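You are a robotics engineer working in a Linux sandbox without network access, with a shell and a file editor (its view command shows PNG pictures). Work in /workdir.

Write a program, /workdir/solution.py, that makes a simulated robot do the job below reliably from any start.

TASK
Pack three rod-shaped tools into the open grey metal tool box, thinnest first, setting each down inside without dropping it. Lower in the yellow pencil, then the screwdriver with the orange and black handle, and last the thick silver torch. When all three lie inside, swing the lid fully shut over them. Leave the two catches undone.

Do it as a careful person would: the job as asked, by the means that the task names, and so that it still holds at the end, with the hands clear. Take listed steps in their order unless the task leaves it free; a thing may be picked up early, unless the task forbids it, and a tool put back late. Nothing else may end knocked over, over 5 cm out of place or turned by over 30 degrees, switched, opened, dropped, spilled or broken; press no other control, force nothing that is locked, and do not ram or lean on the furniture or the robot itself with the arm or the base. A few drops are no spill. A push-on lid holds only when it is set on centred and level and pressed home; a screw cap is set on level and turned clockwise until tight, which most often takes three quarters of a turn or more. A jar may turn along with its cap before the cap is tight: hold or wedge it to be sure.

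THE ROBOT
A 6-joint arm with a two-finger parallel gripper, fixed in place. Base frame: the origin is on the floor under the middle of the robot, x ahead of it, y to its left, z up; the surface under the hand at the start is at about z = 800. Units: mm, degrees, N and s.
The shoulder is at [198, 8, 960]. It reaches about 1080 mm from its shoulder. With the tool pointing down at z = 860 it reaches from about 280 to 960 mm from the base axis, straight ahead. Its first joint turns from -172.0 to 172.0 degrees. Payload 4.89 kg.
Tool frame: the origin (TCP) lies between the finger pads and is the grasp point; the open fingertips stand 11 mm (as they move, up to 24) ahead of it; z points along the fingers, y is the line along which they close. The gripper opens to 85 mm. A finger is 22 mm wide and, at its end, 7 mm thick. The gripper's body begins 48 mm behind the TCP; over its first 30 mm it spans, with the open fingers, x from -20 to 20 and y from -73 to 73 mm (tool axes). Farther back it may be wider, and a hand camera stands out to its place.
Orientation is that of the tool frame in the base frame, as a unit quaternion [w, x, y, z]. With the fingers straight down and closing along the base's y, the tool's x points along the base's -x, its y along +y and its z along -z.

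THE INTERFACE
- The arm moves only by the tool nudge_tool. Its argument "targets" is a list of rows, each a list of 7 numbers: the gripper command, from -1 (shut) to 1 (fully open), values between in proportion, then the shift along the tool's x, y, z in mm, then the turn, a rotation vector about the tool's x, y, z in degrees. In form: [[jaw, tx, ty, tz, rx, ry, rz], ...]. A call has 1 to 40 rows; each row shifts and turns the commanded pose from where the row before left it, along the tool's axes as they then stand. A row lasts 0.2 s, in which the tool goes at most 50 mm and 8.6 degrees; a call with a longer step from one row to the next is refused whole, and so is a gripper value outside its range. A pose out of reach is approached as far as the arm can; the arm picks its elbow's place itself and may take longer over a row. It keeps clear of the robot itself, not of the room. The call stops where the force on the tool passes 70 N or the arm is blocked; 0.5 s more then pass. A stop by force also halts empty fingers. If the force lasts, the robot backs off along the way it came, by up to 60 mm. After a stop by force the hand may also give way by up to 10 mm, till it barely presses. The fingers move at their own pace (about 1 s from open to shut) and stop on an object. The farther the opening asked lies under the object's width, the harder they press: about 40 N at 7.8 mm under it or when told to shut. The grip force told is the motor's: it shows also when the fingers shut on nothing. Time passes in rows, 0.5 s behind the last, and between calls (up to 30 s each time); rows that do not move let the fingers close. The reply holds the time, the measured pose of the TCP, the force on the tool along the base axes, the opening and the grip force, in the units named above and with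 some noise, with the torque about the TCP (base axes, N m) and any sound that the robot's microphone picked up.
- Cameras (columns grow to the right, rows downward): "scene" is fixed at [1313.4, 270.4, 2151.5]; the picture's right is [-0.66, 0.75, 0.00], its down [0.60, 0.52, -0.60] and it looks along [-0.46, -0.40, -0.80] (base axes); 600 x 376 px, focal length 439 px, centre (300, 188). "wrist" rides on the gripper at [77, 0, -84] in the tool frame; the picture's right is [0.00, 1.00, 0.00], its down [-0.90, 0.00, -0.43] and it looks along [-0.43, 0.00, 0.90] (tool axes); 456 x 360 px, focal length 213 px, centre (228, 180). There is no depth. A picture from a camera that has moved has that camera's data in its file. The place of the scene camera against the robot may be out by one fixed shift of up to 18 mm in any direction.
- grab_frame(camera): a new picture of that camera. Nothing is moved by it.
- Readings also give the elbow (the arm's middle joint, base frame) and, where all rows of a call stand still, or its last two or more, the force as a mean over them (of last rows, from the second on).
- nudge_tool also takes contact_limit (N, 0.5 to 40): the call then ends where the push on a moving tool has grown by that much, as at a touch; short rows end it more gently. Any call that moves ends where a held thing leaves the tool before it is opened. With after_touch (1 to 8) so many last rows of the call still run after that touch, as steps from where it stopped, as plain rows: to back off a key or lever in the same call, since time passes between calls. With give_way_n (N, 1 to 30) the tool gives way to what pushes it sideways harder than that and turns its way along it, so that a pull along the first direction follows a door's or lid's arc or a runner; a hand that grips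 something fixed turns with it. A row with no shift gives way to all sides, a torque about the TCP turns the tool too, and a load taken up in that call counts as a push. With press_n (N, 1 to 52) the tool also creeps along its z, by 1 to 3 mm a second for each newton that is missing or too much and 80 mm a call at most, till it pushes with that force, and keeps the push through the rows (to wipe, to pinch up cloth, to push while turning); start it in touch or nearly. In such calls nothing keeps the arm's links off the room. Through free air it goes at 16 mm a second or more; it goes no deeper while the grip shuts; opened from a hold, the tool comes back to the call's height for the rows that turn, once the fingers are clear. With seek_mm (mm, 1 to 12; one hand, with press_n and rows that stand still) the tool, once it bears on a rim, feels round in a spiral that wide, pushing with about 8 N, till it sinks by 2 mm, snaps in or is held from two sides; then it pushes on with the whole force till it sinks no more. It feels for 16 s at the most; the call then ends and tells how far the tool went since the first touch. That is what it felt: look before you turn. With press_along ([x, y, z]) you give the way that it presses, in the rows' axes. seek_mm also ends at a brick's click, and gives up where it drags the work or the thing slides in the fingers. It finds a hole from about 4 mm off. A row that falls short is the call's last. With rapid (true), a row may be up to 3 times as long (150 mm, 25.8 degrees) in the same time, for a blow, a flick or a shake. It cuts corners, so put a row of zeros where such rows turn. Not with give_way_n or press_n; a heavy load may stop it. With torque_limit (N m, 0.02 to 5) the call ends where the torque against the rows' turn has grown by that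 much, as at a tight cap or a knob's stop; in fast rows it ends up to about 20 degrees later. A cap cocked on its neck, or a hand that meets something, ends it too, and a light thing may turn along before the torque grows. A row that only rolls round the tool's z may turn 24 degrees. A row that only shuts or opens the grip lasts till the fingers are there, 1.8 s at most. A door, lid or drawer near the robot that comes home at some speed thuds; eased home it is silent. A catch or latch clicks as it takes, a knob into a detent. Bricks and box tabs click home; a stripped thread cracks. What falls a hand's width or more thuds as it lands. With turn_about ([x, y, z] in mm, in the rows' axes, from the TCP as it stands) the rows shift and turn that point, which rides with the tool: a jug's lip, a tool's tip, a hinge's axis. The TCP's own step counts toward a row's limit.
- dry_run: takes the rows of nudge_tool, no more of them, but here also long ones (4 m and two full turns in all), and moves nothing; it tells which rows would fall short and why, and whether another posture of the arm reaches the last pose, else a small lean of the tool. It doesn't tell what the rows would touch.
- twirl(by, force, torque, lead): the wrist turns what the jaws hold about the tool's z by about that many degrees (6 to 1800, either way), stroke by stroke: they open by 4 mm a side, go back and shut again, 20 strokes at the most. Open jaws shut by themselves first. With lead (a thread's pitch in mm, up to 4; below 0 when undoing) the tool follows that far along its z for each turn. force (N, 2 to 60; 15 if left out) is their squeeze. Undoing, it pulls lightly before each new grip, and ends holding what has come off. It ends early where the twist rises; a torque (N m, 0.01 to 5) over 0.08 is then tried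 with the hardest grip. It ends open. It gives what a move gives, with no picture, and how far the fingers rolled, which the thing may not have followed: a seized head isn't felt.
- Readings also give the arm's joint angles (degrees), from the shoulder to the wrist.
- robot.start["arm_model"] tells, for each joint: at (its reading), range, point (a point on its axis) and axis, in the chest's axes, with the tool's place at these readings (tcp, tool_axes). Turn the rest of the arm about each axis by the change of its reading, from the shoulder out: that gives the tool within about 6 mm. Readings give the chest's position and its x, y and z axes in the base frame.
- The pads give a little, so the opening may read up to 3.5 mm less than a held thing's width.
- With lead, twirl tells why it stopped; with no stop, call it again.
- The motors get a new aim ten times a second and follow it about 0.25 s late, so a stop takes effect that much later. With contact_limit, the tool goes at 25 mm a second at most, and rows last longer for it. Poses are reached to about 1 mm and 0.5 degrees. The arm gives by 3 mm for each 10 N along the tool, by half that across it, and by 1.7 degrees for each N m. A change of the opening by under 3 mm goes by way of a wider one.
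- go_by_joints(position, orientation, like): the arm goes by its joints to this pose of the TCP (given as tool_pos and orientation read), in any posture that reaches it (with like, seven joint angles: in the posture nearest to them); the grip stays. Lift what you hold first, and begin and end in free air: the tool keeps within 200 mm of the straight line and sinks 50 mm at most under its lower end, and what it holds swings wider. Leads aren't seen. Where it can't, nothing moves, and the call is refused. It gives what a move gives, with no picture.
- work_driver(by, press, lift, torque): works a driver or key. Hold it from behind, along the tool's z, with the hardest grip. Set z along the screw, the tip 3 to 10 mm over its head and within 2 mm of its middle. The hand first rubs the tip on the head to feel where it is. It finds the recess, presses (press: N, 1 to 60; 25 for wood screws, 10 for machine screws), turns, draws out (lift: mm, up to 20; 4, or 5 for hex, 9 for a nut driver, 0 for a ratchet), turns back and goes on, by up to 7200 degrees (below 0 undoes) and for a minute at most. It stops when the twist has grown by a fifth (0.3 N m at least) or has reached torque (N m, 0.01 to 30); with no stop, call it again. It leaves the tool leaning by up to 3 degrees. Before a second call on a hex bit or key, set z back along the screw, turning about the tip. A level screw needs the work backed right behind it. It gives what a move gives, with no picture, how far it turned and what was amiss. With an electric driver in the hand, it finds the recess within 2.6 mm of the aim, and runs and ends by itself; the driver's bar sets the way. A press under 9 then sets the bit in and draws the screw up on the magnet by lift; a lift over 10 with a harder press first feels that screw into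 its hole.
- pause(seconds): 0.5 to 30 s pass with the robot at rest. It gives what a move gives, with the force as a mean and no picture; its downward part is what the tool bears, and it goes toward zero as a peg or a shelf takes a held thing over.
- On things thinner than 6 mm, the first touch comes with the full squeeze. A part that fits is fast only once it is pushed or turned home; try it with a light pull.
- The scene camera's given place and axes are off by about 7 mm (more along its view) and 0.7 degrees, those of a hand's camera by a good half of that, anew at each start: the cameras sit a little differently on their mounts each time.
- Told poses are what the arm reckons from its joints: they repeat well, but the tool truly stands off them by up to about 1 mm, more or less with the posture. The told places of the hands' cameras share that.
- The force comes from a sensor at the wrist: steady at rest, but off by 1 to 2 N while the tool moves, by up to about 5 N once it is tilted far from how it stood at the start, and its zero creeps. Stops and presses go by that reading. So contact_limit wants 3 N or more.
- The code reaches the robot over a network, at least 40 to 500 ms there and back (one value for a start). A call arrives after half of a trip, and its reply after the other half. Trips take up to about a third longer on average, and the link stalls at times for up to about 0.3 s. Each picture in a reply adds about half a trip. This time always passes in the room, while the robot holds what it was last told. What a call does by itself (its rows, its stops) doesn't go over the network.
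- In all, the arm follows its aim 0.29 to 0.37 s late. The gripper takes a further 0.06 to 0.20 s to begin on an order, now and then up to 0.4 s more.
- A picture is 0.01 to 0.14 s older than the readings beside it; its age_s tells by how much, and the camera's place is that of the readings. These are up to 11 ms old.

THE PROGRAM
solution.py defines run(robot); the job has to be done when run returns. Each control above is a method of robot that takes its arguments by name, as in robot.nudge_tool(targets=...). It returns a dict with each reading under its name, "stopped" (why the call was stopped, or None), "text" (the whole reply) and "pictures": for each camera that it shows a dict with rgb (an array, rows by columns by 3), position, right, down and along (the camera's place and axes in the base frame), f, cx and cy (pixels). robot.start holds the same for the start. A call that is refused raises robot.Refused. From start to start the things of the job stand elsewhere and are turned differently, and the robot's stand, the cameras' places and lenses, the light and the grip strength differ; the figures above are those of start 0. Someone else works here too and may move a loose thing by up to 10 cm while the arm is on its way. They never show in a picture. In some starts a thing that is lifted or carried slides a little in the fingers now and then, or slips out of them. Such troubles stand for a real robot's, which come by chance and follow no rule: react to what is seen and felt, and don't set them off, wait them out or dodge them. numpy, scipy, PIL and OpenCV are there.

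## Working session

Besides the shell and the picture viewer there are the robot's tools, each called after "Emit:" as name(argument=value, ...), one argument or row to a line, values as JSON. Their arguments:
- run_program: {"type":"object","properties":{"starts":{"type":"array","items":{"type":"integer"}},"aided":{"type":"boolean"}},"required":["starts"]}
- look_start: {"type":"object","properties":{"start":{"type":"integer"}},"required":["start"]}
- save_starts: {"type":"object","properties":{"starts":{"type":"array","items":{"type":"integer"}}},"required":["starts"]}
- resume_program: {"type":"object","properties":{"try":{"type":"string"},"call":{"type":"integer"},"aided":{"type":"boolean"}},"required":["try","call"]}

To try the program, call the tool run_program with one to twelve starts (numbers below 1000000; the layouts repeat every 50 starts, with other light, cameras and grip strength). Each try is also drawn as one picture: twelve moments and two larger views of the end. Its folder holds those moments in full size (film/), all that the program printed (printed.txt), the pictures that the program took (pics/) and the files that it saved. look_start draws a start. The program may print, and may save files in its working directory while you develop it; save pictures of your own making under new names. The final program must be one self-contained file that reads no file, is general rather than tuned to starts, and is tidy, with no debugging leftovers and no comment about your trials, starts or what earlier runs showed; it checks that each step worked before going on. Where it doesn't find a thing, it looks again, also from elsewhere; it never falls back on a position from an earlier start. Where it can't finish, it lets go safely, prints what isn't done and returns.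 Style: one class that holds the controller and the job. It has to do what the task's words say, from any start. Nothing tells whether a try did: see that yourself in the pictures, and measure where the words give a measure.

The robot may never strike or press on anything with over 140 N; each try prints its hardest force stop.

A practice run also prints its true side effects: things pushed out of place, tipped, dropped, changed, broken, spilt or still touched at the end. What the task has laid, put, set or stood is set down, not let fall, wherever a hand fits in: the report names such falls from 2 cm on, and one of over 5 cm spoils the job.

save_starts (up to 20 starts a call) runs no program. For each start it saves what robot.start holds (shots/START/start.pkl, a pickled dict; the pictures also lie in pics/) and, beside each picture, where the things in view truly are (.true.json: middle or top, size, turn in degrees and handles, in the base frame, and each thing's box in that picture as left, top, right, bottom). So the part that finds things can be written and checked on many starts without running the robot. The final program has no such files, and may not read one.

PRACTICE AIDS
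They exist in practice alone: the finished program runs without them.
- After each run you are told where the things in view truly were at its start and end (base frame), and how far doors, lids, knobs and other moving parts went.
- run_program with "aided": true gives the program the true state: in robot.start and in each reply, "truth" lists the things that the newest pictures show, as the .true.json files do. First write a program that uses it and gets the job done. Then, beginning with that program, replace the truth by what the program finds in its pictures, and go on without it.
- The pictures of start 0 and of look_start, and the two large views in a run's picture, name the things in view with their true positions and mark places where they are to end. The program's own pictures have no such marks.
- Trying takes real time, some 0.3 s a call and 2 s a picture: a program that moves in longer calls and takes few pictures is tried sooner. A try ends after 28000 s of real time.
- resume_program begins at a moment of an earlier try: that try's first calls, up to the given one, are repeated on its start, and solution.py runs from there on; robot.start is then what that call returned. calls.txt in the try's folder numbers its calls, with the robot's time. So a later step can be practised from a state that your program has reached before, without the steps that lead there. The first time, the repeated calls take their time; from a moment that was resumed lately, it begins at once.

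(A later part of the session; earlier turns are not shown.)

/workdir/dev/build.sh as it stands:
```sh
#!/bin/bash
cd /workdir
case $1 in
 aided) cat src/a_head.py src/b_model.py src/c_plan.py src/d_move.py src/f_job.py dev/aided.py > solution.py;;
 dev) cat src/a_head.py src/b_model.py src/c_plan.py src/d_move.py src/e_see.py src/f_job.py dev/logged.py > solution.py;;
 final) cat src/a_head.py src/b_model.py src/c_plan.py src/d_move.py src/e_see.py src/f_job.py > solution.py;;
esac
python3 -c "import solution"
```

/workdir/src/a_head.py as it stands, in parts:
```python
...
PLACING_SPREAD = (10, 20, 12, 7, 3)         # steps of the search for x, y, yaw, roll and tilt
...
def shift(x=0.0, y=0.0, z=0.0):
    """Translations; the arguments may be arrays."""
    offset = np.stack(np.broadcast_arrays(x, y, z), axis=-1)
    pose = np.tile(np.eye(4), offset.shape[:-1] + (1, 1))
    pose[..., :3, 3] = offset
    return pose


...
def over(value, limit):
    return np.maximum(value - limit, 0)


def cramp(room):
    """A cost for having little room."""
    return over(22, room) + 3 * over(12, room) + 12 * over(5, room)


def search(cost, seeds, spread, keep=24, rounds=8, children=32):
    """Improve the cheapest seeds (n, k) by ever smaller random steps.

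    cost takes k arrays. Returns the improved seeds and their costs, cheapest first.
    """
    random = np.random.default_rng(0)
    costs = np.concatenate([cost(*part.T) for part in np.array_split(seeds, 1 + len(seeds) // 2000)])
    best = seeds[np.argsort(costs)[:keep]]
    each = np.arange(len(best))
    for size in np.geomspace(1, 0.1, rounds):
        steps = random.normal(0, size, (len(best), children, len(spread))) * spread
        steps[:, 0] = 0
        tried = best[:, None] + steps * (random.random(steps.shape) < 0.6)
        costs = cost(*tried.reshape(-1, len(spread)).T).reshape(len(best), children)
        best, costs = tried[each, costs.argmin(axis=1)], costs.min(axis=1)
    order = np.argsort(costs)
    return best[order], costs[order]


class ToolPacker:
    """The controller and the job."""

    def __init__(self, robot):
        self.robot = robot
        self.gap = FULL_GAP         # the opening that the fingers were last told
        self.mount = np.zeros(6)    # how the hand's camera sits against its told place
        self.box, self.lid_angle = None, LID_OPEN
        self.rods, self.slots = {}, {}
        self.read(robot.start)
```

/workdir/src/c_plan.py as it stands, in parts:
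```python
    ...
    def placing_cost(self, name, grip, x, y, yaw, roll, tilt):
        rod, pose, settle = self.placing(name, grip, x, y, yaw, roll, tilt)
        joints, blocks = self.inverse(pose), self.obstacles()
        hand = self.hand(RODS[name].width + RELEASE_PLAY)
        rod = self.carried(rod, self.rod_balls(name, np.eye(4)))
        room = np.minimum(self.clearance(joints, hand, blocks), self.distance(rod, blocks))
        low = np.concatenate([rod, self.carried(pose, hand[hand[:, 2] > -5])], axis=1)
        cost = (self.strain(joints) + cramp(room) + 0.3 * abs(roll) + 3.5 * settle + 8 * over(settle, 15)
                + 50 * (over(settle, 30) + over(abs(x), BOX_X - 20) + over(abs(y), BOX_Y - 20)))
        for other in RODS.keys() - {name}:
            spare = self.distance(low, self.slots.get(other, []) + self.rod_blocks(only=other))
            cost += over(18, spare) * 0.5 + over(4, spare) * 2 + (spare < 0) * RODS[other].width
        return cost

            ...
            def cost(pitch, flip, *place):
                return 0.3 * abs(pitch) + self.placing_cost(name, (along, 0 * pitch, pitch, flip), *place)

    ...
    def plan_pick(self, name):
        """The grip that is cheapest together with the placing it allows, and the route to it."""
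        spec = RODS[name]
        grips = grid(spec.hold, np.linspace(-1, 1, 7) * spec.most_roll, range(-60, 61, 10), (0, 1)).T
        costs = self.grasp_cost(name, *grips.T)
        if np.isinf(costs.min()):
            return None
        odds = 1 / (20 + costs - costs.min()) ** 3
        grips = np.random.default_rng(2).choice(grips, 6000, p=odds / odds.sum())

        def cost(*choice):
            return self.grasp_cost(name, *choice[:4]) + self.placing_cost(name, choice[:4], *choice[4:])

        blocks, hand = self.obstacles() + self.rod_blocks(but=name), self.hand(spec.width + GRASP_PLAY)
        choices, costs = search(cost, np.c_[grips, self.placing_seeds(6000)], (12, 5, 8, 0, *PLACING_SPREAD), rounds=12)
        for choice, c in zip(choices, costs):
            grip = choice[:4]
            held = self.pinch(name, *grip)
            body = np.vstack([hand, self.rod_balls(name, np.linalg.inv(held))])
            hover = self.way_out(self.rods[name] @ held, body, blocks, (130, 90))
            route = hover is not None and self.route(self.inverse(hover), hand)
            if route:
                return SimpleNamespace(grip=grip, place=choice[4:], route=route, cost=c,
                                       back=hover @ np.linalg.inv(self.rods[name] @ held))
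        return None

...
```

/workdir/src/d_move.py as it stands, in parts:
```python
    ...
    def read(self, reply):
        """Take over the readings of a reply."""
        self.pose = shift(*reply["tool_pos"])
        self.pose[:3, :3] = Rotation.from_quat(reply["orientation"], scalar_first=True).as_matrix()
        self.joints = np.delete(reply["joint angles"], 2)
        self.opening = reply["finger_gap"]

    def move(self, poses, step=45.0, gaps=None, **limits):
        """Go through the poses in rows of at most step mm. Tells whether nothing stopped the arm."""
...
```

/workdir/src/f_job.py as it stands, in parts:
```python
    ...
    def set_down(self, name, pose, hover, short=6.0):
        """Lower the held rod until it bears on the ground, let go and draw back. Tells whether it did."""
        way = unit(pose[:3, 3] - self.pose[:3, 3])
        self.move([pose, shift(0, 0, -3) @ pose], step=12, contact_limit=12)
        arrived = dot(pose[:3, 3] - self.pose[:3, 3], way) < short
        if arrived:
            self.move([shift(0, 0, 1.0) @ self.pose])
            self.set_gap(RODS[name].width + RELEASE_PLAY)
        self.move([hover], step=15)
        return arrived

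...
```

View /workdir/runs/009_start6/film.png

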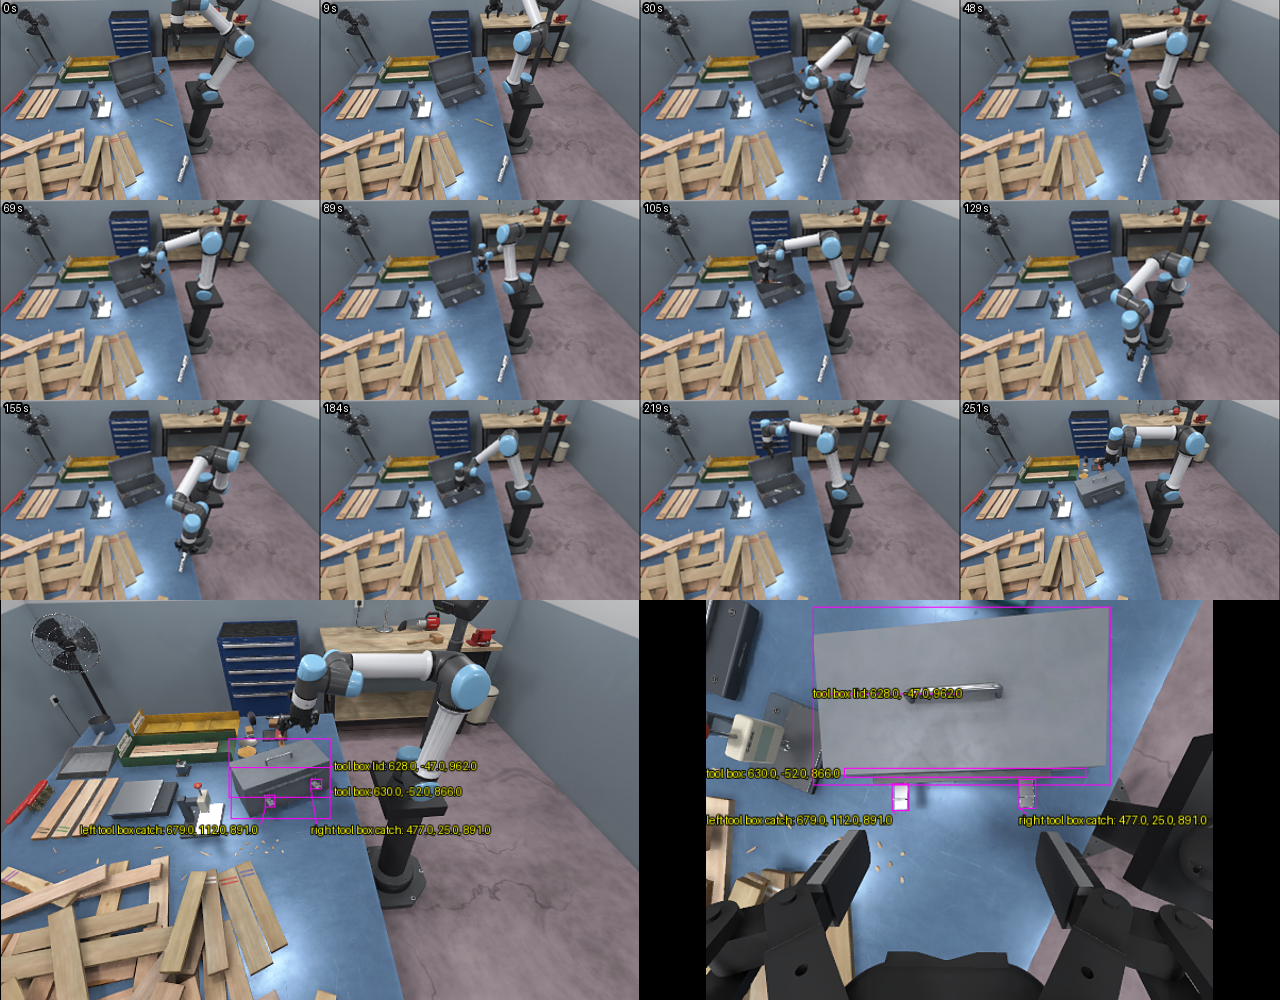

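```bash
cd /workdir; cut -c1-170 runs/009_start6/log.txt
```

```text
   2.6   nudge#2 rows7 limNone -> [ 259.6  343.2 1407.1] F[ 0.5 -0.4  0.5] T[0.06 0.08 0.01] gap85.1  
   5.5   nudge#4 rows9 limNone -> [ 456.8   39.6 1405.9] F[ 0.2 -0.1 -0.3] T[0.01 0.02 0.01] gap85.1  
   8.5   nudge#6 rows9 limNone -> [ 322.5 -296.4 1407.7] F[ 0.6 -0.2  0.1] T[ 0.01  0.08 -0.01] gap85.1  
   8.5 box [630. -52.] -66.8 lid 105.0
  12.0   nudge#9 rows10 limNone -> [ 671.7 -157.5 1281.5] F[-0.4 -0.1  1.3] T[ 0.   -0.06  0.  ] gap85.1  
  18.4   nudge#11 rows26 limNone -> [ 629.3  -41.2 1357.5] F[ 0.3 -0.3  0.2] T[ 0.05  0.03 -0.01] gap85.1  
  18.4 box [630. -52.] -66.8 lid 105.0
  23.7   nudge#13 rows15 limNone -> [513.1 307.1 978.2] F[ 0.5 -0.4  0.7] T[0.06 0.07 0.01] gap85.1  
  23.7 pick pencil [ 53.   1. -13.   1.] [ 21. -97. 246.   3.  -0.] c22
  27.7   nudge#15 rows1 limNone -> [513.2 307.  978.2] F[0.7 0.  0.5] T[-0.01  0.11  0.02] gap31.7  
  29.9   nudge#16 rows7 limNone -> [465.9 285.1 954.6] F[ 0.7 -0.4  0.7] T[0.08 0.11 0.02] gap31.7  
  34.7   nudge#18 rows8 lim10 -> [483.6 275.2 866. ] F[-0.1 -0.5  0.2] T[ 0.07 -0.01  0.03] gap31.7  
  37.4   nudge#20 rows4 lim10 -> [492.1 271.  827.2] F[ 0.4 -0.6  0.6] T[0.11 0.03 0.03] gap31.7  
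  39.0   nudge#21 rows1 limNone -> [492.  270.1 827.2] F[ 0.2 -0.6  0.4] T[0.1  0.   0.04] gap6.8  
  40.9   nudge#22 rows5 limNone -> [485.5 274.9 859. ] F[ 0.3 -0.7 -0.5] T[0.11 0.02 0.02] gap6.8  
  42.7   nudge#23 rows5 limNone -> [465.3 284.6 954.5] F[ 1.  -0.6 -0.6] T[0.07 0.1  0.01] gap6.8  
  42.7 place [   0. -133.   29.   -4.    0.] [ 546.6 -132.   830.4] settle0 c6
  47.8   nudge#24 rows18 limNone -> [ 545.8 -132.5 1021.3] F[ 0.7 -1.   0.2] T[0.13 0.08 0.01] gap6.8  
  47.8 inhand err [ 0.1  0.8 -0.2] tilt 11 ex 0
  47.8 box [630. -52.] -66.8 lid 105.0
  56.8   nudge#26 rows17 lim12 -> [ 546.4 -131.4  829.8] F[-0.8 -0.1  7.4] T[ 0.13  0.07 -0.02] gap6.8  
  57.8   nudge#27 rows1 limNone -> [ 546.4 -131.4  829.9] F[-0.4 -0.7  5.7] T[0.17 0.04 0.  ] gap6.8  
  59.6   nudge#28 rows1 limNone -> [ 546.4 -131.5  829.9] F[ 0.3 -1.   0.5] T[0.16 0.05 0.03] gap22.0  
  63.1   nudge#29 rows13 limNone -> [ 546.5 -131.  1021.9] F[ 0.3 -1.  -0.4] T[0.12 0.01 0.01] gap22.0  
  66.7   nudge#30 rows13 limNone -> [549.4 -57.2 981.8] F[ 0.4 -0.7  0.6] T[0.1  0.06 0.  ] gap22.0  
  68.7   nudge#31 rows1 limNone -> [549.4 -57.4 981.7] F[ 0.5 -0.9  0.6] T[0.12 0.07 0.  ] gap85.1  
  74.8   nudge#33 rows15 limNone -> [ 477.1 -405.6  990.6] F[ 0.3 -0.2  0.9] T[0.02 0.06 0.02] gap85.1  
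  74.8 pick screwdriver [-48.  -1.  -1.   0.] [-14.  79. 238.   0.  -0.] c1
  78.2   nudge#35 rows1 limNone -> [ 477.  -405.6  990.6] F[ 0.4 -0.1  0.9] T[-0.01  0.07  0.02] gap55.2  
  82.1   nudge#36 rows15 limNone -> [ 392.1 -408.   956.4] F[ 1.  -0.6  0.3] T[0.08 0.15 0.02] gap55.2  
  86.9   nudge#38 rows8 lim10 -> [ 391.8 -411.3  865.2] F[ 0.4 -0.4  0.4] T[0.07 0.07 0.02] gap55.2  
  89.5   nudge#40 rows4 lim10 -> [ 391.1 -411.   826.8] F[ 0.2 -0.5  0.7] T[0.07 0.03 0.02] gap55.2  
  91.2   nudge#41 rows1 limNone -> [ 391.1 -411.   826.9] F[ 0.3 -0.4  1.3] T[0.05 0.05 0.02] gap33.2  
  93.0   nudge#42 rows5 limNone -> [ 392.2 -410.1  858. ] F[ 0.3 -0.5 -0.4] T[0.05 0.07 0.01] gap33.2  
  94.9   nudge#43 rows5 limNone -> [ 391.6 -407.7  957.3] F[ 0.3 -0.2 -0.6] T[0.01 0.07 0.01] gap33.2  
  94.9 place [-18.  76. 238.  -0.   0.] [740.2 -12.8 830. ] settle0 c0
 104.7   nudge#44 rows31 limNone -> [ 735.8  -11.5 1012.9] F[ 0.7 -0.2 -0.1] T[0.03 0.07 0.02] gap33.2  
 104.7 inhand err [ 0.3 -0.6  0.3] tilt 0 ex -0
 104.7 box [630. -52.] -66.8 lid 105.0
 113.4   nudge#46 rows17 lim12 -> [739.8 -12.1 829.6] F[-0.4 -0.8  5.5] T[0.14 0.1  0.02] gap33.2  
 114.4   nudge#47 rows1 limNone -> [739.8 -12.1 829.6] F[-0.2 -0.6  3.6] T[0.12 0.07 0.02] gap33.2  
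 115.9   nudge#48 rows1 limNone -> [739.8 -11.9 828.8] F[ 0.1 -0.9  1.1] T[0.13 0.02 0.02] gap45.1  
 119.3   nudge#49 rows13 limNone -> [ 737.2  -12.5 1011.1] F[ 0.5 -0.5  0.1] T[0.09 0.09 0.02] gap45.1  
 122.0   nudge#50 rows9 limNone -> [732.   41.5 992.5] F[ 0.9 -0.8  0.2] T[ 0.12  0.13 -0.02] gap45.1  
 123.7   nudge#51 rows1 limNone -> [732.   41.5 992.5] F[ 0.2 -1.   0.4] T[0.14 0.02 0.  ] gap85.1  
 129.3   nudge#53 rows22 limNone -> [432.9 647.  993.3] F[ 0.4 -0.2  0.9] T[0.02 0.06 0.01] gap85.1  
 129.3 pick torch [-11.  -0.  -0.   0.] [  6. -52. 228.  -0.   0.] c0
 133.0   nudge#55 rows1 limNone -> [433.1 646.8 993.6] F[ 0.5 -0.4  1. ] T[0.03 0.06 0.01] gap51.3  
 136.7   nudge#56 rows14 limNone -> [383.  686.  957.6] F[ 0.2 -0.8  0.4] T[0.11 0.03 0.03] gap51.3  
 141.3   nudge#58 rows8 lim10 -> [382.9 686.3 867.5] F[ 0.1 -0.8  0.5] T[0.11 0.03 0.03] gap51.3  
 143.4   nudge#60 rows5 limNone -> [383.1 686.3 957.8] F[-0.2 -0.6  0.1] T[ 0.07 -0.03  0.  ] gap51.3  
 146.6   nudge#61 rows11 limNone -> [439.1 666.2 993.3] F[-0.1 -0.3  0.5] T[0.03 0.   0.01] gap51.3  
 148.2   nudge#62 rows1 limNone -> [439.  666.2 993.3] F[ 0.  -0.5  0.3] T[ 0.05  0.01 -0.01] gap85.1  
 148.2 pick torch [-11.  -0.   0.   0.] [  9.   7. 233.   0.   0.] c0
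 151.8   nudge#64 rows1 limNone -> [439.  666.2 993.3] F[ 0.  -0.5  0.2] T[0.05 0.01 0.  ] gap51.3  
 154.9   nudge#65 rows11 limNone -> [369.2 629.3 958. ] F[ 0.3 -1.   0.5] T[0.13 0.04 0.02] gap51.3  
 159.7   nudge#67 rows8 lim10 -> [369.5 629.7 866.6] F[ 0.1 -0.8  0.9] T[0.12 0.01 0.02] gap51.3  
 162.4   nudge#69 rows4 lim10 -> [369.8 629.8 827.8] F[ 0.  -1.2  0.5] T[0.16 0.   0.02] gap51.3  
 164.0   nudge#70 rows1 limNone -> [369.6 629.8 827.9] F[ 0.4 -0.4  0.3] T[0.12 0.02 0.02] gap29.7  
 165.8   nudge#71 rows5 limNone -> [369.6 629.5 859.9] F[-0.3 -0.5 -2. ] T[ 0.11 -0.07  0.  ] gap29.7  
 167.7   nudge#72 rows5 limNone -> [369.3 628.9 958.7] F[ 0.  -0.7 -1.8] T[ 0.13 -0.02  0.  ] gap29.7  
 167.7 place [  4. -17. 221.   0.   0.] [625.3 -66.6 830.9] settle0 c0
 175.0   nudge#73 rows29 limNone -> [ 626.7  -66.1 1007.5] F[-0.1 -0.2 -1.7] T[ 0.01 -0.04  0.01] gap29.7  
 175.0 inhand err [ 0.8 -0.9 -3.4] tilt 1 ex -0
 175.0 box [630. -52.] -66.8 lid 105.0
 183.4   nudge#75 rows16 lim12 -> [625.7 -66.7 830.9] F[-1.7 -0.2  7.9] T[0.19 0.24 0.01] gap29.7  
 184.5   nudge#76 rows1 limNone -> [625.6 -66.7 830.9] F[0.6 0.1 6. ] T[ 0.09  0.15 -0.03] gap29.7  
 186.1   nudge#77 rows1 limNone -> [625.4 -66.7 831. ] F[ 0.3 -0.6  0.8] T[ 0.07  0.04 -0.01] gap40.7  
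 189.4   nudge#78 rows12 limNone -> [ 626.4  -66.3 1006.2] F[ 0.3 -0.8 -0.1] T[ 0.1   0.04 -0.01] gap40.7  
 192.6   nudge#79 rows11 limNone -> [656.2 -14.5 996.5] F[ 0.3 -1.5 -0.3] T[ 0.2   0.07 -0.02] gap40.7  
 194.2   nudge#80 rows1 limNone -> [656.1 -14.4 996.5] F[ 0.1 -1.3 -0.1] T[ 0.15  0.02 -0.01] gap85.1  
 199.1   nudge#82 rows18 limNone -> [ 669.5 -158.3 1282. ] F[-0.2 -0.8 -0.2] T[ 0.12  0.01 -0.01] gap85.1  
 205.5   nudge#84 rows26 limNone -> [ 630.   -40.3 1357.4] F[ 0.3 -0.9 -0.2] T[0.13 0.03 0.01] gap85.1  
 205.5 box [630. -52.] -66.8 lid 105.0
 205.5 swing fork [  0. -15.  45.   0.   1.]
 214.3   nudge#86 rows13 limNone -> [ 697.4 -210.  1169.8] F[ 0.4 -1.4  0.3] T[0.2  0.05 0.  ] gap85.1  
 215.8   nudge#87 rows1 limNone -> [ 697.5 -209.9 1170. ] F[ 0.4 -1.2  0.2] T[0.16 0.05 0.  ] gap75.2  
 218.9   nudge#88 rows6 lim8 -> [ 698.1 -211.1 1114.7] F[ 0.1 -0.8  0.4] T[0.11 0.03 0.  ] gap75.2  
 233.3   nudge#89 rows40 lim25 -> [596.1  25.9 983.6] F[-1.1  2.  -3.4] T[ 0.1  -0.03  0.03] gap75.9  
 235.5   nudge#90 rows7 lim25 -> [595.3  28.7 957.2] F[-2.7  2.5 -3.3] T[ 0.17 -0.03  0.12] gap76.3  
 236.6   nudge#91 rows1 lim8 -> [595.6  26.8 954.8] F[ 0.1 -0.8 -1.1] T[ 0.05 -0.08  0.06] gap75.7  
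 238.4   nudge#92 rows5 limNone -> [580.2  62.4 993.5] F[ 0.4 -1.6 -1.1] T[ 0.05 -0.07  0.04] gap75.2  
 243.0   nudge#93 rows18 limNone -> [ 483.1  -67.9 1186.9] F[-0.7 -1.8  0.1] T[ 0.27 -0.12  0.12] gap75.2  
 244.2   nudge#94 rows1 limNone -> [ 483.2  -68.  1186.9] F[-0.6 -1.6  0.4] T[ 0.23 -0.08  0.11] gap85.1  
 250.3   nudge#96 rows24 limNone -> [ 551.5   78.7 1197.5] F[ 0.3 -1.2 -0.4] T[ 0.13 -0.03  0.03] gap85.1  
 250.3 box [630. -52.] -66.8 lid -0.0
```

```bash
cd /workdir; python3 - <<'E'
s=open('src/a_head.py').read()
a=s.index('def search('); b=s.index('class ToolPacker')
s=s[:a]+'''def search(cost, seeds, spread, keep=32, rounds=8):
    """Improve the cheapest seeds (n, k) by random steps, giving ever more of them to the best.

    cost takes k arrays. Returns the improved seeds and their costs, cheapest first.
    """
    random = np.random.default_rng(0)
    costs = np.concatenate([cost(*part.T) for part in np.array_split(seeds, 1 + len(seeds) // 2000)])
    best, costs = seeds[np.argsort(costs)[:keep]], np.sort(costs)[:keep]
    for alive in np.geomspace(len(best), min(len(best), 4), rounds).astype(int):
        shape = (alive, 24 * keep // alive, len(spread))
        steps = random.normal(0, spread, shape) * (random.random(shape) < 0.5)
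        steps *= np.r_[0, np.geomspace(0.1, 2, shape[1] - 1)][:, None]
        tried = best[:alive, None] + steps
        outcome = cost(*tried.reshape(-1, len(spread)).T).reshape(shape[:2])
        best[:alive], costs[:alive] = tried[np.arange(alive), outcome.argmin(axis=1)], outcome.min(axis=1)
        best, costs = best[np.argsort(costs)], np.sort(costs)
    return best, costs


'''+s[b:]
s=s.replace("return over(22, room) + 3 * over(12, room) + 12 * over(5, room)","return 0.7 * over(22, room) + 3 * over(12, room) + 12 * over(5, room)")
open('src/a_head.py','w').write(s)
s=open('src/c_plan.py').read()
s=s.replace("+ 0.3 * abs(roll) + 3.5 * settle + 8 * over(settle, 15)\n","+ 0.3 * abs(roll) + 3.5 * settle + 8 * over(settle, 15)\n                + 0.04 * over(120, abs(y))")
s=s.replace("+ 0.04 * over(120, abs(y))                + 50","+ 0.04 * over(120, abs(y)) + 50")
s=s.replace("(12, 5, 8, 0, *PLACING_SPREAD), rounds=12)","(12, 5, 8, 0, *PLACING_SPREAD), 48, 16)")
open('src/c_plan.py','w').write(s)
s=open('src/f_job.py').read()
s=s.replace("self.move([shift(0, 0, 1.0) @ self.pose])","self.move([shift(0, 0, 2.0) @ self.pose])")
open('src/f_job.py','w').write(s)
E
OMP_NUM_THREADS=1 python3 dev/plan_test.py 3 6 8 11 20 38 49 14; dev/build.sh aided
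```

```text
 3 | -14,0,19 r24> 15,112,141,4,0 L0 r13 s99 | -71,-4,19 r37> 10,6,313,-21,0 L1 r11 s54 | 2,23,23 r98> 5,90,317,-6,0 L0 r17 s4 12s
 6 | -10,0,0 r98> -14,38,312,0,0 L0 r22 s99 | -47,0,0 r81> 13,-89,305,0,0 L0 r23 s36 | -9,0,0 r98> -3,109,317,0,0 L0 r22 s37 15s
 8 | FAILp | -87,-24,3 r16> -35,-26,120,-20,11 L21 r5 s99 | -64,-28,8 r21> -31,-107,125,-15,12 L18 r4 s4 13s
11 | -1,0,23 r30> 20,-31,42,-13,0 L0 r10 s99 | -48,17,1 r98> 37,88,68,-28,0 L0 r13 s18 | -11,5,22 r22> 4,-121,214,8,0 L0 r12 s34 12s
20 | -12,0,22 r23> 15,-137,216,17,2 L3 r5 s99 | -37,-31,-19 r28> 16,-23,236,29,3 L6 r5 s49 | -7,19,19 r98> 20,-113,50,-22,3 L5 r10 s-3 12s
38 | -73,0,8 r49> -35,-83,235,18,9 L15 r6 s99 | -59,17,21 r86> -4,124,142,17,5 L10 r5 s83 | -18,-18,22 r98> 20,-119,46,-16,3 L5 r6 s36 12s
49 | -51,0,10 r24> 4,-72,95,-25,12 L18 r5 s99 | -82,25,0 r25> -23,-71,115,-24,8 L15 r9 s-8 | -39,10,30 r35> -1,104,116,11,3 L5 r5 s27 13s
14 | 0,0,9 r94> 0,-125,212,1,0 L0 r22 s99 | -83,-30,-41 r25> -26,80,112,-17,0 L0 r21 s76 | -9,0,1 r98> 1,-75,219,0,0 L0 r22 s9 37s
```

Emit:
run_program(
  starts=[9,3,38,14,5,20],
  aided=true,
)

```text
start 9: the program ran to its end; ended at 264 s after 98 calls; force stops 0; side effects: none; picture: runs/010_start9/film.png
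truly, at the start (base frame, mm): pencil middle [563.0, 103.0, 804.0], turned 103.0 degrees; tool box middle [844.0, -351.0, 866.0], turned -30.0 degrees; cross screwdriver middle [589.0, -733.0, 815.0], turned 70.0 degrees; torch middle [670.0, 79.0, 822.0], turned 102.0 degrees; tool box lid middle [982.0, -432.0, 1025.0], turned to 105.0 degrees (shut 0.0, open 105.0)
truly, at the end (base frame, mm): tool box middle [844.0, -351.0, 866.0], turned -30.0 degrees; tool box lid middle [840.0, -349.0, 962.0], turned to -0.0 degrees (shut 0.0, open 105.0); right tool box catch middle [676.0, -380.0, 891.0], turned to 80.0 degrees (shut 0.0, open 80.0); left tool box catch middle [787.0, -190.0, 891.0], turned to 80.0 degrees (shut 0.0, open 80.0); meter on key middle [828.0, -670.0, 825.0], slid to -0.0 (shut 0.0, open 2.0); moisture meter middle [860.0, -670.0, 813.0], turned -90.0 degrees
truly, parts that move: tool box lid turns from 0 (shut) to 105 (open) degrees: 105 at the start, -0 to 105 on the way, -0 at the end; left tool box catch turns from 0 (shut) to 80 (open) degrees: 80 at the start, 80 to 80 on the way, 80 at the end; right tool box catch turns from 0 (shut) to 80 (open) degrees: 80 at the start, 80 to 80 on the way, 80 at the end; gauge plunger slides from 0 (shut) to 40 (open) mm: -0 at the start, -0 to -0 on the way, -0 at the end; gauge on key slides from 0 (shut) to 2 (open) mm: -0 at the start, -0 to -0 on the way, -0 at the end; meter on key slides from 0 (shut) to 2 (open) mm: -0 at the start, -0 to -0 on the way, -0 at the end
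10 box [ 844. -351.] -30.3 lid 105.0
23 box [ 844. -351.] -30.3 lid 105.0
29 pick pencil [-24.  -0.  -0.   0.] [-31. 104. 239.  -2.   0.] c8
48 pick pencil [-7.  0.  5.  0.] [-34. 102. 240.  -6.  -0.] c9
68 place [-34. 104. 239.  -5.   0.] [ 876.3 -241.4  829.2] settle0 c6
76 inhand err [0.6 0.3 0.1] tilt 2 ex 0
76 box [ 844. -351.] -30.3 lid 105.0
103 pick screwdriver [-48.  -1.  12.   1.] [18. 82. 64. -0. -0.] c6
130 place [17. 84. 61. -0.  0.] [ 862.4 -309.9  831.8] settle0 c2
136 inhand err [ 0.5 -0.8 -0.7] tilt 1 ex 0
136 box [ 844. -351.] -30.3 lid 105.0
160 pick torch [-10.   0.  -0.   0.] [  -3. -106.  320.    0.    0.] c1
183 place [  -3. -109.   43.   -0.    0.] [ 776.1 -445.9  830.9] settle0 c0
189 inhand err [-0.4 -0.4 -3. ] tilt 0 ex -0
189 box [ 844. -351.] -30.3 lid 105.0
217 box [ 844. -351.] -30.3 lid 105.0
217 swing lip [  0. -70.  35.   0.   0.]
264 box [ 844. -351.] -30.3 lid -0.0
The three tools lie in the box and its lid is shut.
real 169s

start 3: the program ran to its end; ended at 246 s after 90 calls; force stops 0; side effects: none; picture: runs/010_start3/film.png
truly, at the start (base frame, mm): pencil middle [216.0, 709.0, 804.0], turned -167.0 degrees; tool box middle [572.0, 486.0, 866.0], turned -146.0 degrees; cross screwdriver middle [800.0, 212.0, 815.0], turned 30.0 degrees; torch middle [220.0, 964.0, 822.0], turned -10.0 degrees; tool box lid middle [439.0, 398.0, 1025.0], turned to 105.0 degrees (shut 0.0, open 105.0)
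truly, at the end (base frame, mm): tool box middle [572.0, 486.0, 866.0], turned -146.0 degrees; tool box lid middle [576.0, 489.0, 962.0], turned to -0.0 degrees (shut 0.0, open 105.0); left tool box catch middle [742.0, 468.0, 891.0], turned to 80.0 degrees (shut 0.0, open 80.0); right tool box catch middle [619.0, 651.0, 891.0], turned to 80.0 degrees (shut 0.0, open 80.0); meter on key middle [953.0, 360.0, 825.0], slid to -0.0 (shut 0.0, open 2.0)
truly, parts that move: tool box lid turns from 0 (shut) to 105 (open) degrees: 105 at the start, 0 to 105 on the way, -0 at the end; left tool box catch turns from 0 (shut) to 80 (open) degrees: 80 at the start, 80 to 80 on the way, 80 at the end; right tool box catch turns from 0 (shut) to 80 (open) degrees: 80 at the start, 80 to 80 on the way, 80 at the end; meter on key slides from 0 (shut) to 2 (open) mm: -0 at the start, -0 to -0 on the way, -0 at the end
8 box [572. 486.] -146.0 lid 105.0
19 box [572. 486.] -146.0 lid 105.0
24 pick pencil [-15.   0.  20.   1.] [ 15. 113. 141.   5.  -0.] c79
47 place [ 15. 113. 141.   5.  -0.] [615.9 382.6 830.8] settle0 c71
56 inhand err [-0.6 -0.4 -0.2] tilt 7 ex 0
56 box [572. 486.] -146.0 lid 105.0
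77 pick screwdriver [-56.  -6.  19.   0.] [  0.  13. 314. -23.  -0.] c50
102 place [ -0.  13. 314. -23.  -0.] [638.3 456.5 834.4] settle2 c39
107 inhand err [ 0.6 -1.  -0.1] tilt 17 ex 0
107 box [572. 486.] -146.0 lid 105.0
130 pick torch [-8. 22. 21.  0.] [  4.  89. 315.  -5.   0.] c40
155 place [  8.  89. 317.  -6.  -0.] [630.2 403.3 840.5] settle0 c21
163 inhand err [ 0.2 -1.7 -3.2] tilt 27 ex 0
163 box [572. 486.] -146.0 lid 105.0
191 box [572. 486.] -146.0 lid 105.0
191 swing bar [30. 40. 75.  0.  0.]
246 box [572. 486.] -146.0 lid -0.0
The three tools lie in the box and its lid is shut.
real 164s

start 38: the program ran to its end; ended at 231 s after 91 calls; force stops 0; side effects: none; picture: runs/010_start38/film.png
truly, at the start (base frame, mm): pencil middle [487.0, 264.0, 804.0], turned 157.0 degrees; tool box middle [652.0, -208.0, 866.0], turned 166.0 degrees; cross screwdriver middle [367.0, -584.0, 815.0], turned 64.0 degrees; torch middle [372.0, 437.0, 822.0], turned -90.0 degrees; tool box lid middle [497.0, -169.0, 1025.0], turned to 105.0 degrees (shut 0.0, open 105.0)
truly, at the end (base frame, mm): tool box middle [656.0, -207.0, 866.0], turned 164.0 degrees; tool box lid middle [660.0, -208.0, 962.0], turned to -0.0 degrees (shut 0.0, open 105.0); gauge plunger middle [940.0, -80.0, 962.0], slid to -0.0 (shut 0.0, open 40.0); right tool box catch middle [811.0, -137.0, 891.0], turned to 80.0 degrees (shut 0.0, open 80.0); wood crumb middle [777.0, 59.0, 802.0], turned 5.0 degrees; wood crumb middle [711.0, 57.0, 802.0], turned -47.0 degrees; thickness gauge middle [970.0, -80.0, 878.0], turned -90.0 degrees; wood crumb middle [737.0, 84.0, 802.0], turned 61.0 degrees; wood crumb middle [654.0, 56.0, 802.0], turned 63.0 degrees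; wood crumb middle [801.0, 83.0, 802.0], turned 55.0 degrees; left tool box catch middle [751.0, -348.0, 891.0], turned to 80.0 degrees (shut 0.0, open 80.0); wood splinter middle [938.0, 92.0, 801.0], turned -32.0 degrees
truly, parts that move: tool box lid turns from 0 (shut) to 105 (open) degrees: 105 at the start, 0 to 105 on the way, -0 at the end; right tool box catch turns from 0 (shut) to 80 (open) degrees: 80 at the start, 80 to 80 on the way, 80 at the end; gauge plunger slides from 0 (shut) to 40 (open) mm: -0 at the start, -0 to -0 on the way, -0 at the end; left tool box catch turns from 0 (shut) to 80 (open) degrees: 80 at the start, 80 to 80 on the way, 80 at the end; meter on key slides from 0 (shut) to 2 (open) mm: -0 at the start, -0 to -0 on the way, -0 at the end
9 box [ 652. -208.] -194.2 lid 105.0
23 box [ 652. -208.] -194.2 lid 105.0
28 pick pencil [ 44.  -0. -22.   0.] [ 54. 178. 111.   0.  -0.] c121
48 place [ 29.  87.  64. -21. -11.] [ 578.4 -327.6  856.4] settle17 c120
56 inhand err [ 1.3 -0.8 -0.9] tilt 23 ex 11
56 box [ 652. -208.] -194.2 lid 105.0
65   nudge#26 rows16 lim12 -> [ 579.5 -327.6  857. ] F[-0.1 -1.9 -0.4] T[ 0.27 -0.01 -0.06] gap0.0 stopped in row 16: the force on the tool changed by as much as was asked; the commanded pose now lies on the row's line, as far alo
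79 pick screwdriver [-55. -31.  14.   1.] [-18. -77. 234.  23.   3.] c84
100 place [-19. -76. 235.  23.   3.] [ 660.  -177.1  849.7] settle5 c60
106 inhand err [-0.1  0.5 -0. ] tilt 56 ex -3
106 box [ 656. -207.] -195.9 lid 105.0
106 place [-21. -79. 235.  21.   3.] [ 666.9 -173.1  850.9] settle6 c60
108 inhand err [-0.6  0.6 -0.1] tilt 54 ex -3
108 box [ 656. -207.] -195.9 lid 105.0
130 pick torch [-19. -23.  22.   0.] [  19. -117.   46.  -15.    3.] c83
151 place [  18. -115.   48.  -17.    5.] [694.1 -82.8 848.9] settle7 c61
158 inhand err [ 0.8  1.  -2.5] tilt 8 ex -5
158 box [ 656. -207.] -195.9 lid 105.0
188 box [ 656. -207.] -195.9 lid 105.0
188 swing bar [-30.  40.  60.  15.   1.]
215   nudge#84 rows7 lim25 -> [ 656.1 -237.8 1012.7] F[ 4.3 -0.6 -5.7] T[ 0.35 -0.05  0.18] gap10.1  ['heard: thud']
230 box [ 656. -207.] -195.9 lid -0.0
The three tools lie in the box and its lid is shut.
real 158s

start 14: the program ran to its end; ended at 249 s after 88 calls; force stops 0; side effects: none; picture: runs/010_start14/film.png
truly, at the start (base frame, mm): pencil middle [267.0, -335.0, 804.0], turned 58.0 degrees; tool box middle [450.0, -651.0, 866.0], turned -90.0 degrees; cross screwdriver middle [465.0, -843.0, 815.0], turned 26.0 degrees; torch middle [353.0, -155.0, 822.0], turned 126.0 degrees; tool box lid middle [450.0, -810.0, 1025.0], turned to 105.0 degrees (shut 0.0, open 105.0)
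truly, at the end (base frame, mm): tool box middle [450.0, -651.0, 866.0], turned -90.0 degrees; tool box lid middle [450.0, -646.0, 962.0], turned to -0.0 degrees (shut 0.0, open 105.0); right tool box catch middle [340.0, -520.0, 891.0], turned to 80.0 degrees (shut 0.0, open 80.0); left tool box catch middle [560.0, -520.0, 891.0], turned to 80.0 degrees (shut 0.0, open 80.0)
truly, parts that move: tool box lid turns from 0 (shut) to 105 (open) degrees: 105 at the start, 0 to 105 on the way, -0 at the end; right tool box catch turns from 0 (shut) to 80 (open) degrees: 80 at the start, 80 to 80 on the way, 80 at the end; left tool box catch turns from 0 (shut) to 80 (open) degrees: 80 at the start, 80 to 80 on the way, 80 at the end; meter on key slides from 0 (shut) to 2 (open) mm: -0 at the start, -0 to -0 on the way, -0 at the end; gauge plunger slides from 0 (shut) to 40 (open) mm: -0 at the start, -0 to -0 on the way, -0 at the end; gauge clear key slides from 0 (shut) to 2 (open) mm: -0 at the start, -0 to -0 on the way, -0 at the end; gauge on key slides from 0 (shut) to 2 (open) mm: -0 at the start, -0 to -0 on the way, -0 at the end
9 box [ 450. -651.] -90.0 lid 105.0
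23 box [ 450. -651.] -90.0 lid 105.0
27 pick pencil [-0. -0.  9.  0.] [  -2. -123.  213.    1.    0.] c12
48 place [   1. -125.  212.    1.    0.] [ 327.4 -654.8  829.9] settle0 c9
52 inhand err [-0.5  0.5  0.2] tilt 10 ex -0
52 box [ 450. -651.] -90.0 lid 105.0
80 pick screwdriver [-82. -31. -41.   1.] [-49. -77. 255.  -1.  -0.] c58
104 place [-36.  58. 116. -24.   1.] [ 411.8 -649.8  845.3] settle2 c30
124 inhand err [13.6 -5.9 11.8] tilt 9 ex -1
124 box [ 450. -651.] -90.0 lid 105.0
151 pick torch [-22.   0.  -0.   0.] [ 25.  89. 289.   7.   0.] c5
170 place [ 21.  94. 298.   0.   0.] [ 563.1 -661.4  831. ] settle0 c2
177 inhand err [-0.4 -0.6 -2.9] tilt 0 ex 0
177 box [ 450. -651.] -90.0 lid 105.0
204 box [ 450. -651.] -90.0 lid 105.0
204 swing fork [  0. -45.  45.   0.   0.]
248 box [ 450. -651.] -90.0 lid -0.0
The three tools lie in the box and its lid is shut.
real 177s

start 5: the program ran to its end; ended at 144 s after 48 calls; force stops 0; side effects: none; picture: runs/010_start5/film.png
truly, at the start (base frame, mm): pencil middle [578.0, 436.0, 804.0], turned -124.0 degrees; tool box middle [712.0, 263.0, 866.0], turned 148.0 degrees; cross screwdriver middle [943.0, -47.0, 815.0], turned -50.0 degrees; torch middle [445.0, 503.0, 822.0], turned -27.0 degrees; tool box lid middle [577.0, 348.0, 1025.0], turned to 105.0 degrees (shut 0.0, open 105.0)
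truly, at the end (base frame, mm): pencil middle [581.0, 353.0, 804.0], turned -122.0 degrees; tool box middle [712.0, 263.0, 866.0], turned 148.0 degrees; cross screwdriver middle [943.0, -47.0, 815.0], turned -50.0 degrees; torch middle [445.0, 503.0, 822.0], turned -27.0 degrees; tool box lid middle [577.0, 348.0, 1025.0], turned to 105.0 degrees (shut 0.0, open 105.0); wood crumb middle [617.0, 562.0, 802.0], turned -23.0 degrees; wood crumb middle [670.0, 537.0, 802.0], turned 108.0 degrees; wood crumb middle [659.0, 574.0, 802.0], turned -20.0 degrees; wood crumb middle [661.0, 606.0, 802.0], turned 5.0 degrees; wood crumb middle [709.0, 578.0, 802.0], turned -2.0 degrees; wood crumb middle [710.0, 616.0, 802.0], turned 106.0 degrees; wood crumb middle [704.0, 649.0, 802.0], turned -7.0 degrees; blue-marked slat middle [528.0, 766.0, 807.0], turned -22.0 degrees; wood crumb middle [756.0, 627.0, 802.0], turned 50.0 degrees; left tool box catch middle [764.0, 101.0, 891.0], turned to 80.0 degrees (shut 0.0, open 80.0)
truly, parts that move: tool box lid turns from 0 (shut) to 105 (open) degrees: 105 at the start, 105 to 105 on the way, 105 at the end; left tool box catch turns from 0 (shut) to 80 (open) degrees: 80 at the start, 80 to 80 on the way, 80 at the end; right tool box catch turns from 0 (shut) to 80 (open) degrees: 80 at the start, 80 to 80 on the way, 80 at the end
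9 box [712. 263.] -212.0 lid 105.0
20 box [712. 263.] -212.0 lid 105.0
27 pick pencil [61.  6. 37.  1.] [ 33. -47. 119.   7.   0.] c42
50   nudge#21 rows1 limNone -> [531.  370.9 831.9] F[-0.6  1.5  1.1] T[-0.18  0.   -0.17] gap0.0 stopped in row 1: the held thing left the tool; the commanded pose is now the measured one 
63 pick pencil [59.  6. 38.  1.] [ 30. -45. 120.  12.   0.] c44
93 pick pencil [49.  8. 58.  1.] [ 40. -57. 120.  12.  -7.] c188
127   nudge#42 rows1 limNone -> [527.9 288.7 828.4] F[-1.8  1.1  0.5] T[ 0.02 -0.11 -0.31] gap0.0 stopped in row 1: the held thing left the tool; the commanded pose is now the measured one 
144 pick pencil none
Stopped: the pencil is out of reach. Not done: pencil into the box, screwdriver into the box, torch into the box, shut the lid.
real 108s

start 20: the program ran to its end; ended at 232 s after 91 calls; force stops 0; side effects: none; picture: runs/010_start20/film.png
truly, at the start (base frame, mm): pencil middle [475.0, 545.0, 804.0], turned 28.0 degrees; tool box middle [606.0, 228.0, 866.0], turned -137.0 degrees; cross screwdriver middle [945.0, -16.0, 815.0], turned 173.0 degrees; torch middle [191.0, 723.0, 822.0], turned -31.0 degrees; tool box lid middle [489.0, 120.0, 1025.0], turned to 105.0 degrees (shut 0.0, open 105.0)
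truly, at the end (base frame, mm): tool box middle [613.0, 236.0, 866.0], turned -136.0 degrees; tool box lid middle [617.0, 240.0, 962.0], turned to -0.0 degrees (shut 0.0, open 105.0); right tool box catch middle [632.0, 406.0, 891.0], turned to 80.0 degrees (shut 0.0, open 80.0); wood crumb middle [634.0, 573.0, 802.0], turned 108.0 degrees; wood crumb middle [581.0, 598.0, 802.0], turned -23.0 degrees; left tool box catch middle [784.0, 247.0, 891.0], turned to 80.0 degrees (shut 0.0, open 80.0); blue-marked slat middle [492.0, 801.0, 807.0], turned -22.0 degrees; gauge plunger middle [933.0, 679.0, 962.0], slid to -0.0 (shut 0.0, open 40.0)
truly, parts that move: tool box lid turns from 0 (shut) to 105 (open) degrees: 105 at the start, -0 to 105 on the way, -0 at the end; right tool box catch turns from 0 (shut) to 80 (open) degrees: 80 at the start, 80 to 80 on the way, 80 at the end; left tool box catch turns from 0 (shut) to 80 (open) degrees: 80 at the start, 80 to 80 on the way, 80 at the end; gauge plunger slides from 0 (shut) to 40 (open) mm: -0 at the start, -0 to -0 on the way, -0 at the end; meter on key slides from 0 (shut) to 2 (open) mm: -0 at the start, -0 to -0 on the way, -0 at the end
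8 box [606. 228.] -137.0 lid 105.0
18 box [606. 228.] -137.0 lid 105.0
22 pick pencil [-19.  -1.  22.   1.] [  16. -124.  224.   19.    4.] c124
42 place [  10. -135.  215.   19.    2.] [512.6 310.8 832.9] settle3 c111
46 inhand err [-0.   0.4  0.9] tilt 29 ex -2
46 box [606. 228.] -137.0 lid 105.0
70 pick screwdriver [-48. -31. -23.   0.] [ 11. -41. 236.  28.   2.] c88
92 place [  9. -41. 235.  27.   2.] [588.3 217.9 846.7] settle4 c63
98 inhand err [1.3 0.5 1.8] tilt 59 ex -2
98 box [613. 236.] -136.3 lid 105.0
98 place [  9. -50. 235.  27.   3.] [588.8 232.3 849.3] settle6 c69
100 inhand err [ 1.5 -0.2  1. ] tilt 59 ex -3
100 box [613. 236.] -136.3 lid 105.0
124 pick torch [-66.  -1.   4.   1.] [-23. -46. 123. -26.   9.] c79
142 place [-22. -47. 120. -25.   9.] [537.  306.6 853.2] settle13 c68
148 inhand err [ 1.3  0.7 -2.7] tilt 26 ex -9
148 box [613. 236.] -136.3 lid 105.0
180 box [613. 236.] -136.3 lid 105.0
180 swing fork [ 0. 20. 45. 30.  0.]
210   nudge#83 rows7 lim25 -> [678.2 297.9 959.8] F[ 0.3  3.2 -3.4] T[-0.06 -0.08  0.24] gap76.5  ['heard: thud']
232 box [613. 236.] -136.3 lid -0.0
The three tools lie in the box and its lid is shut.
real 154s
```

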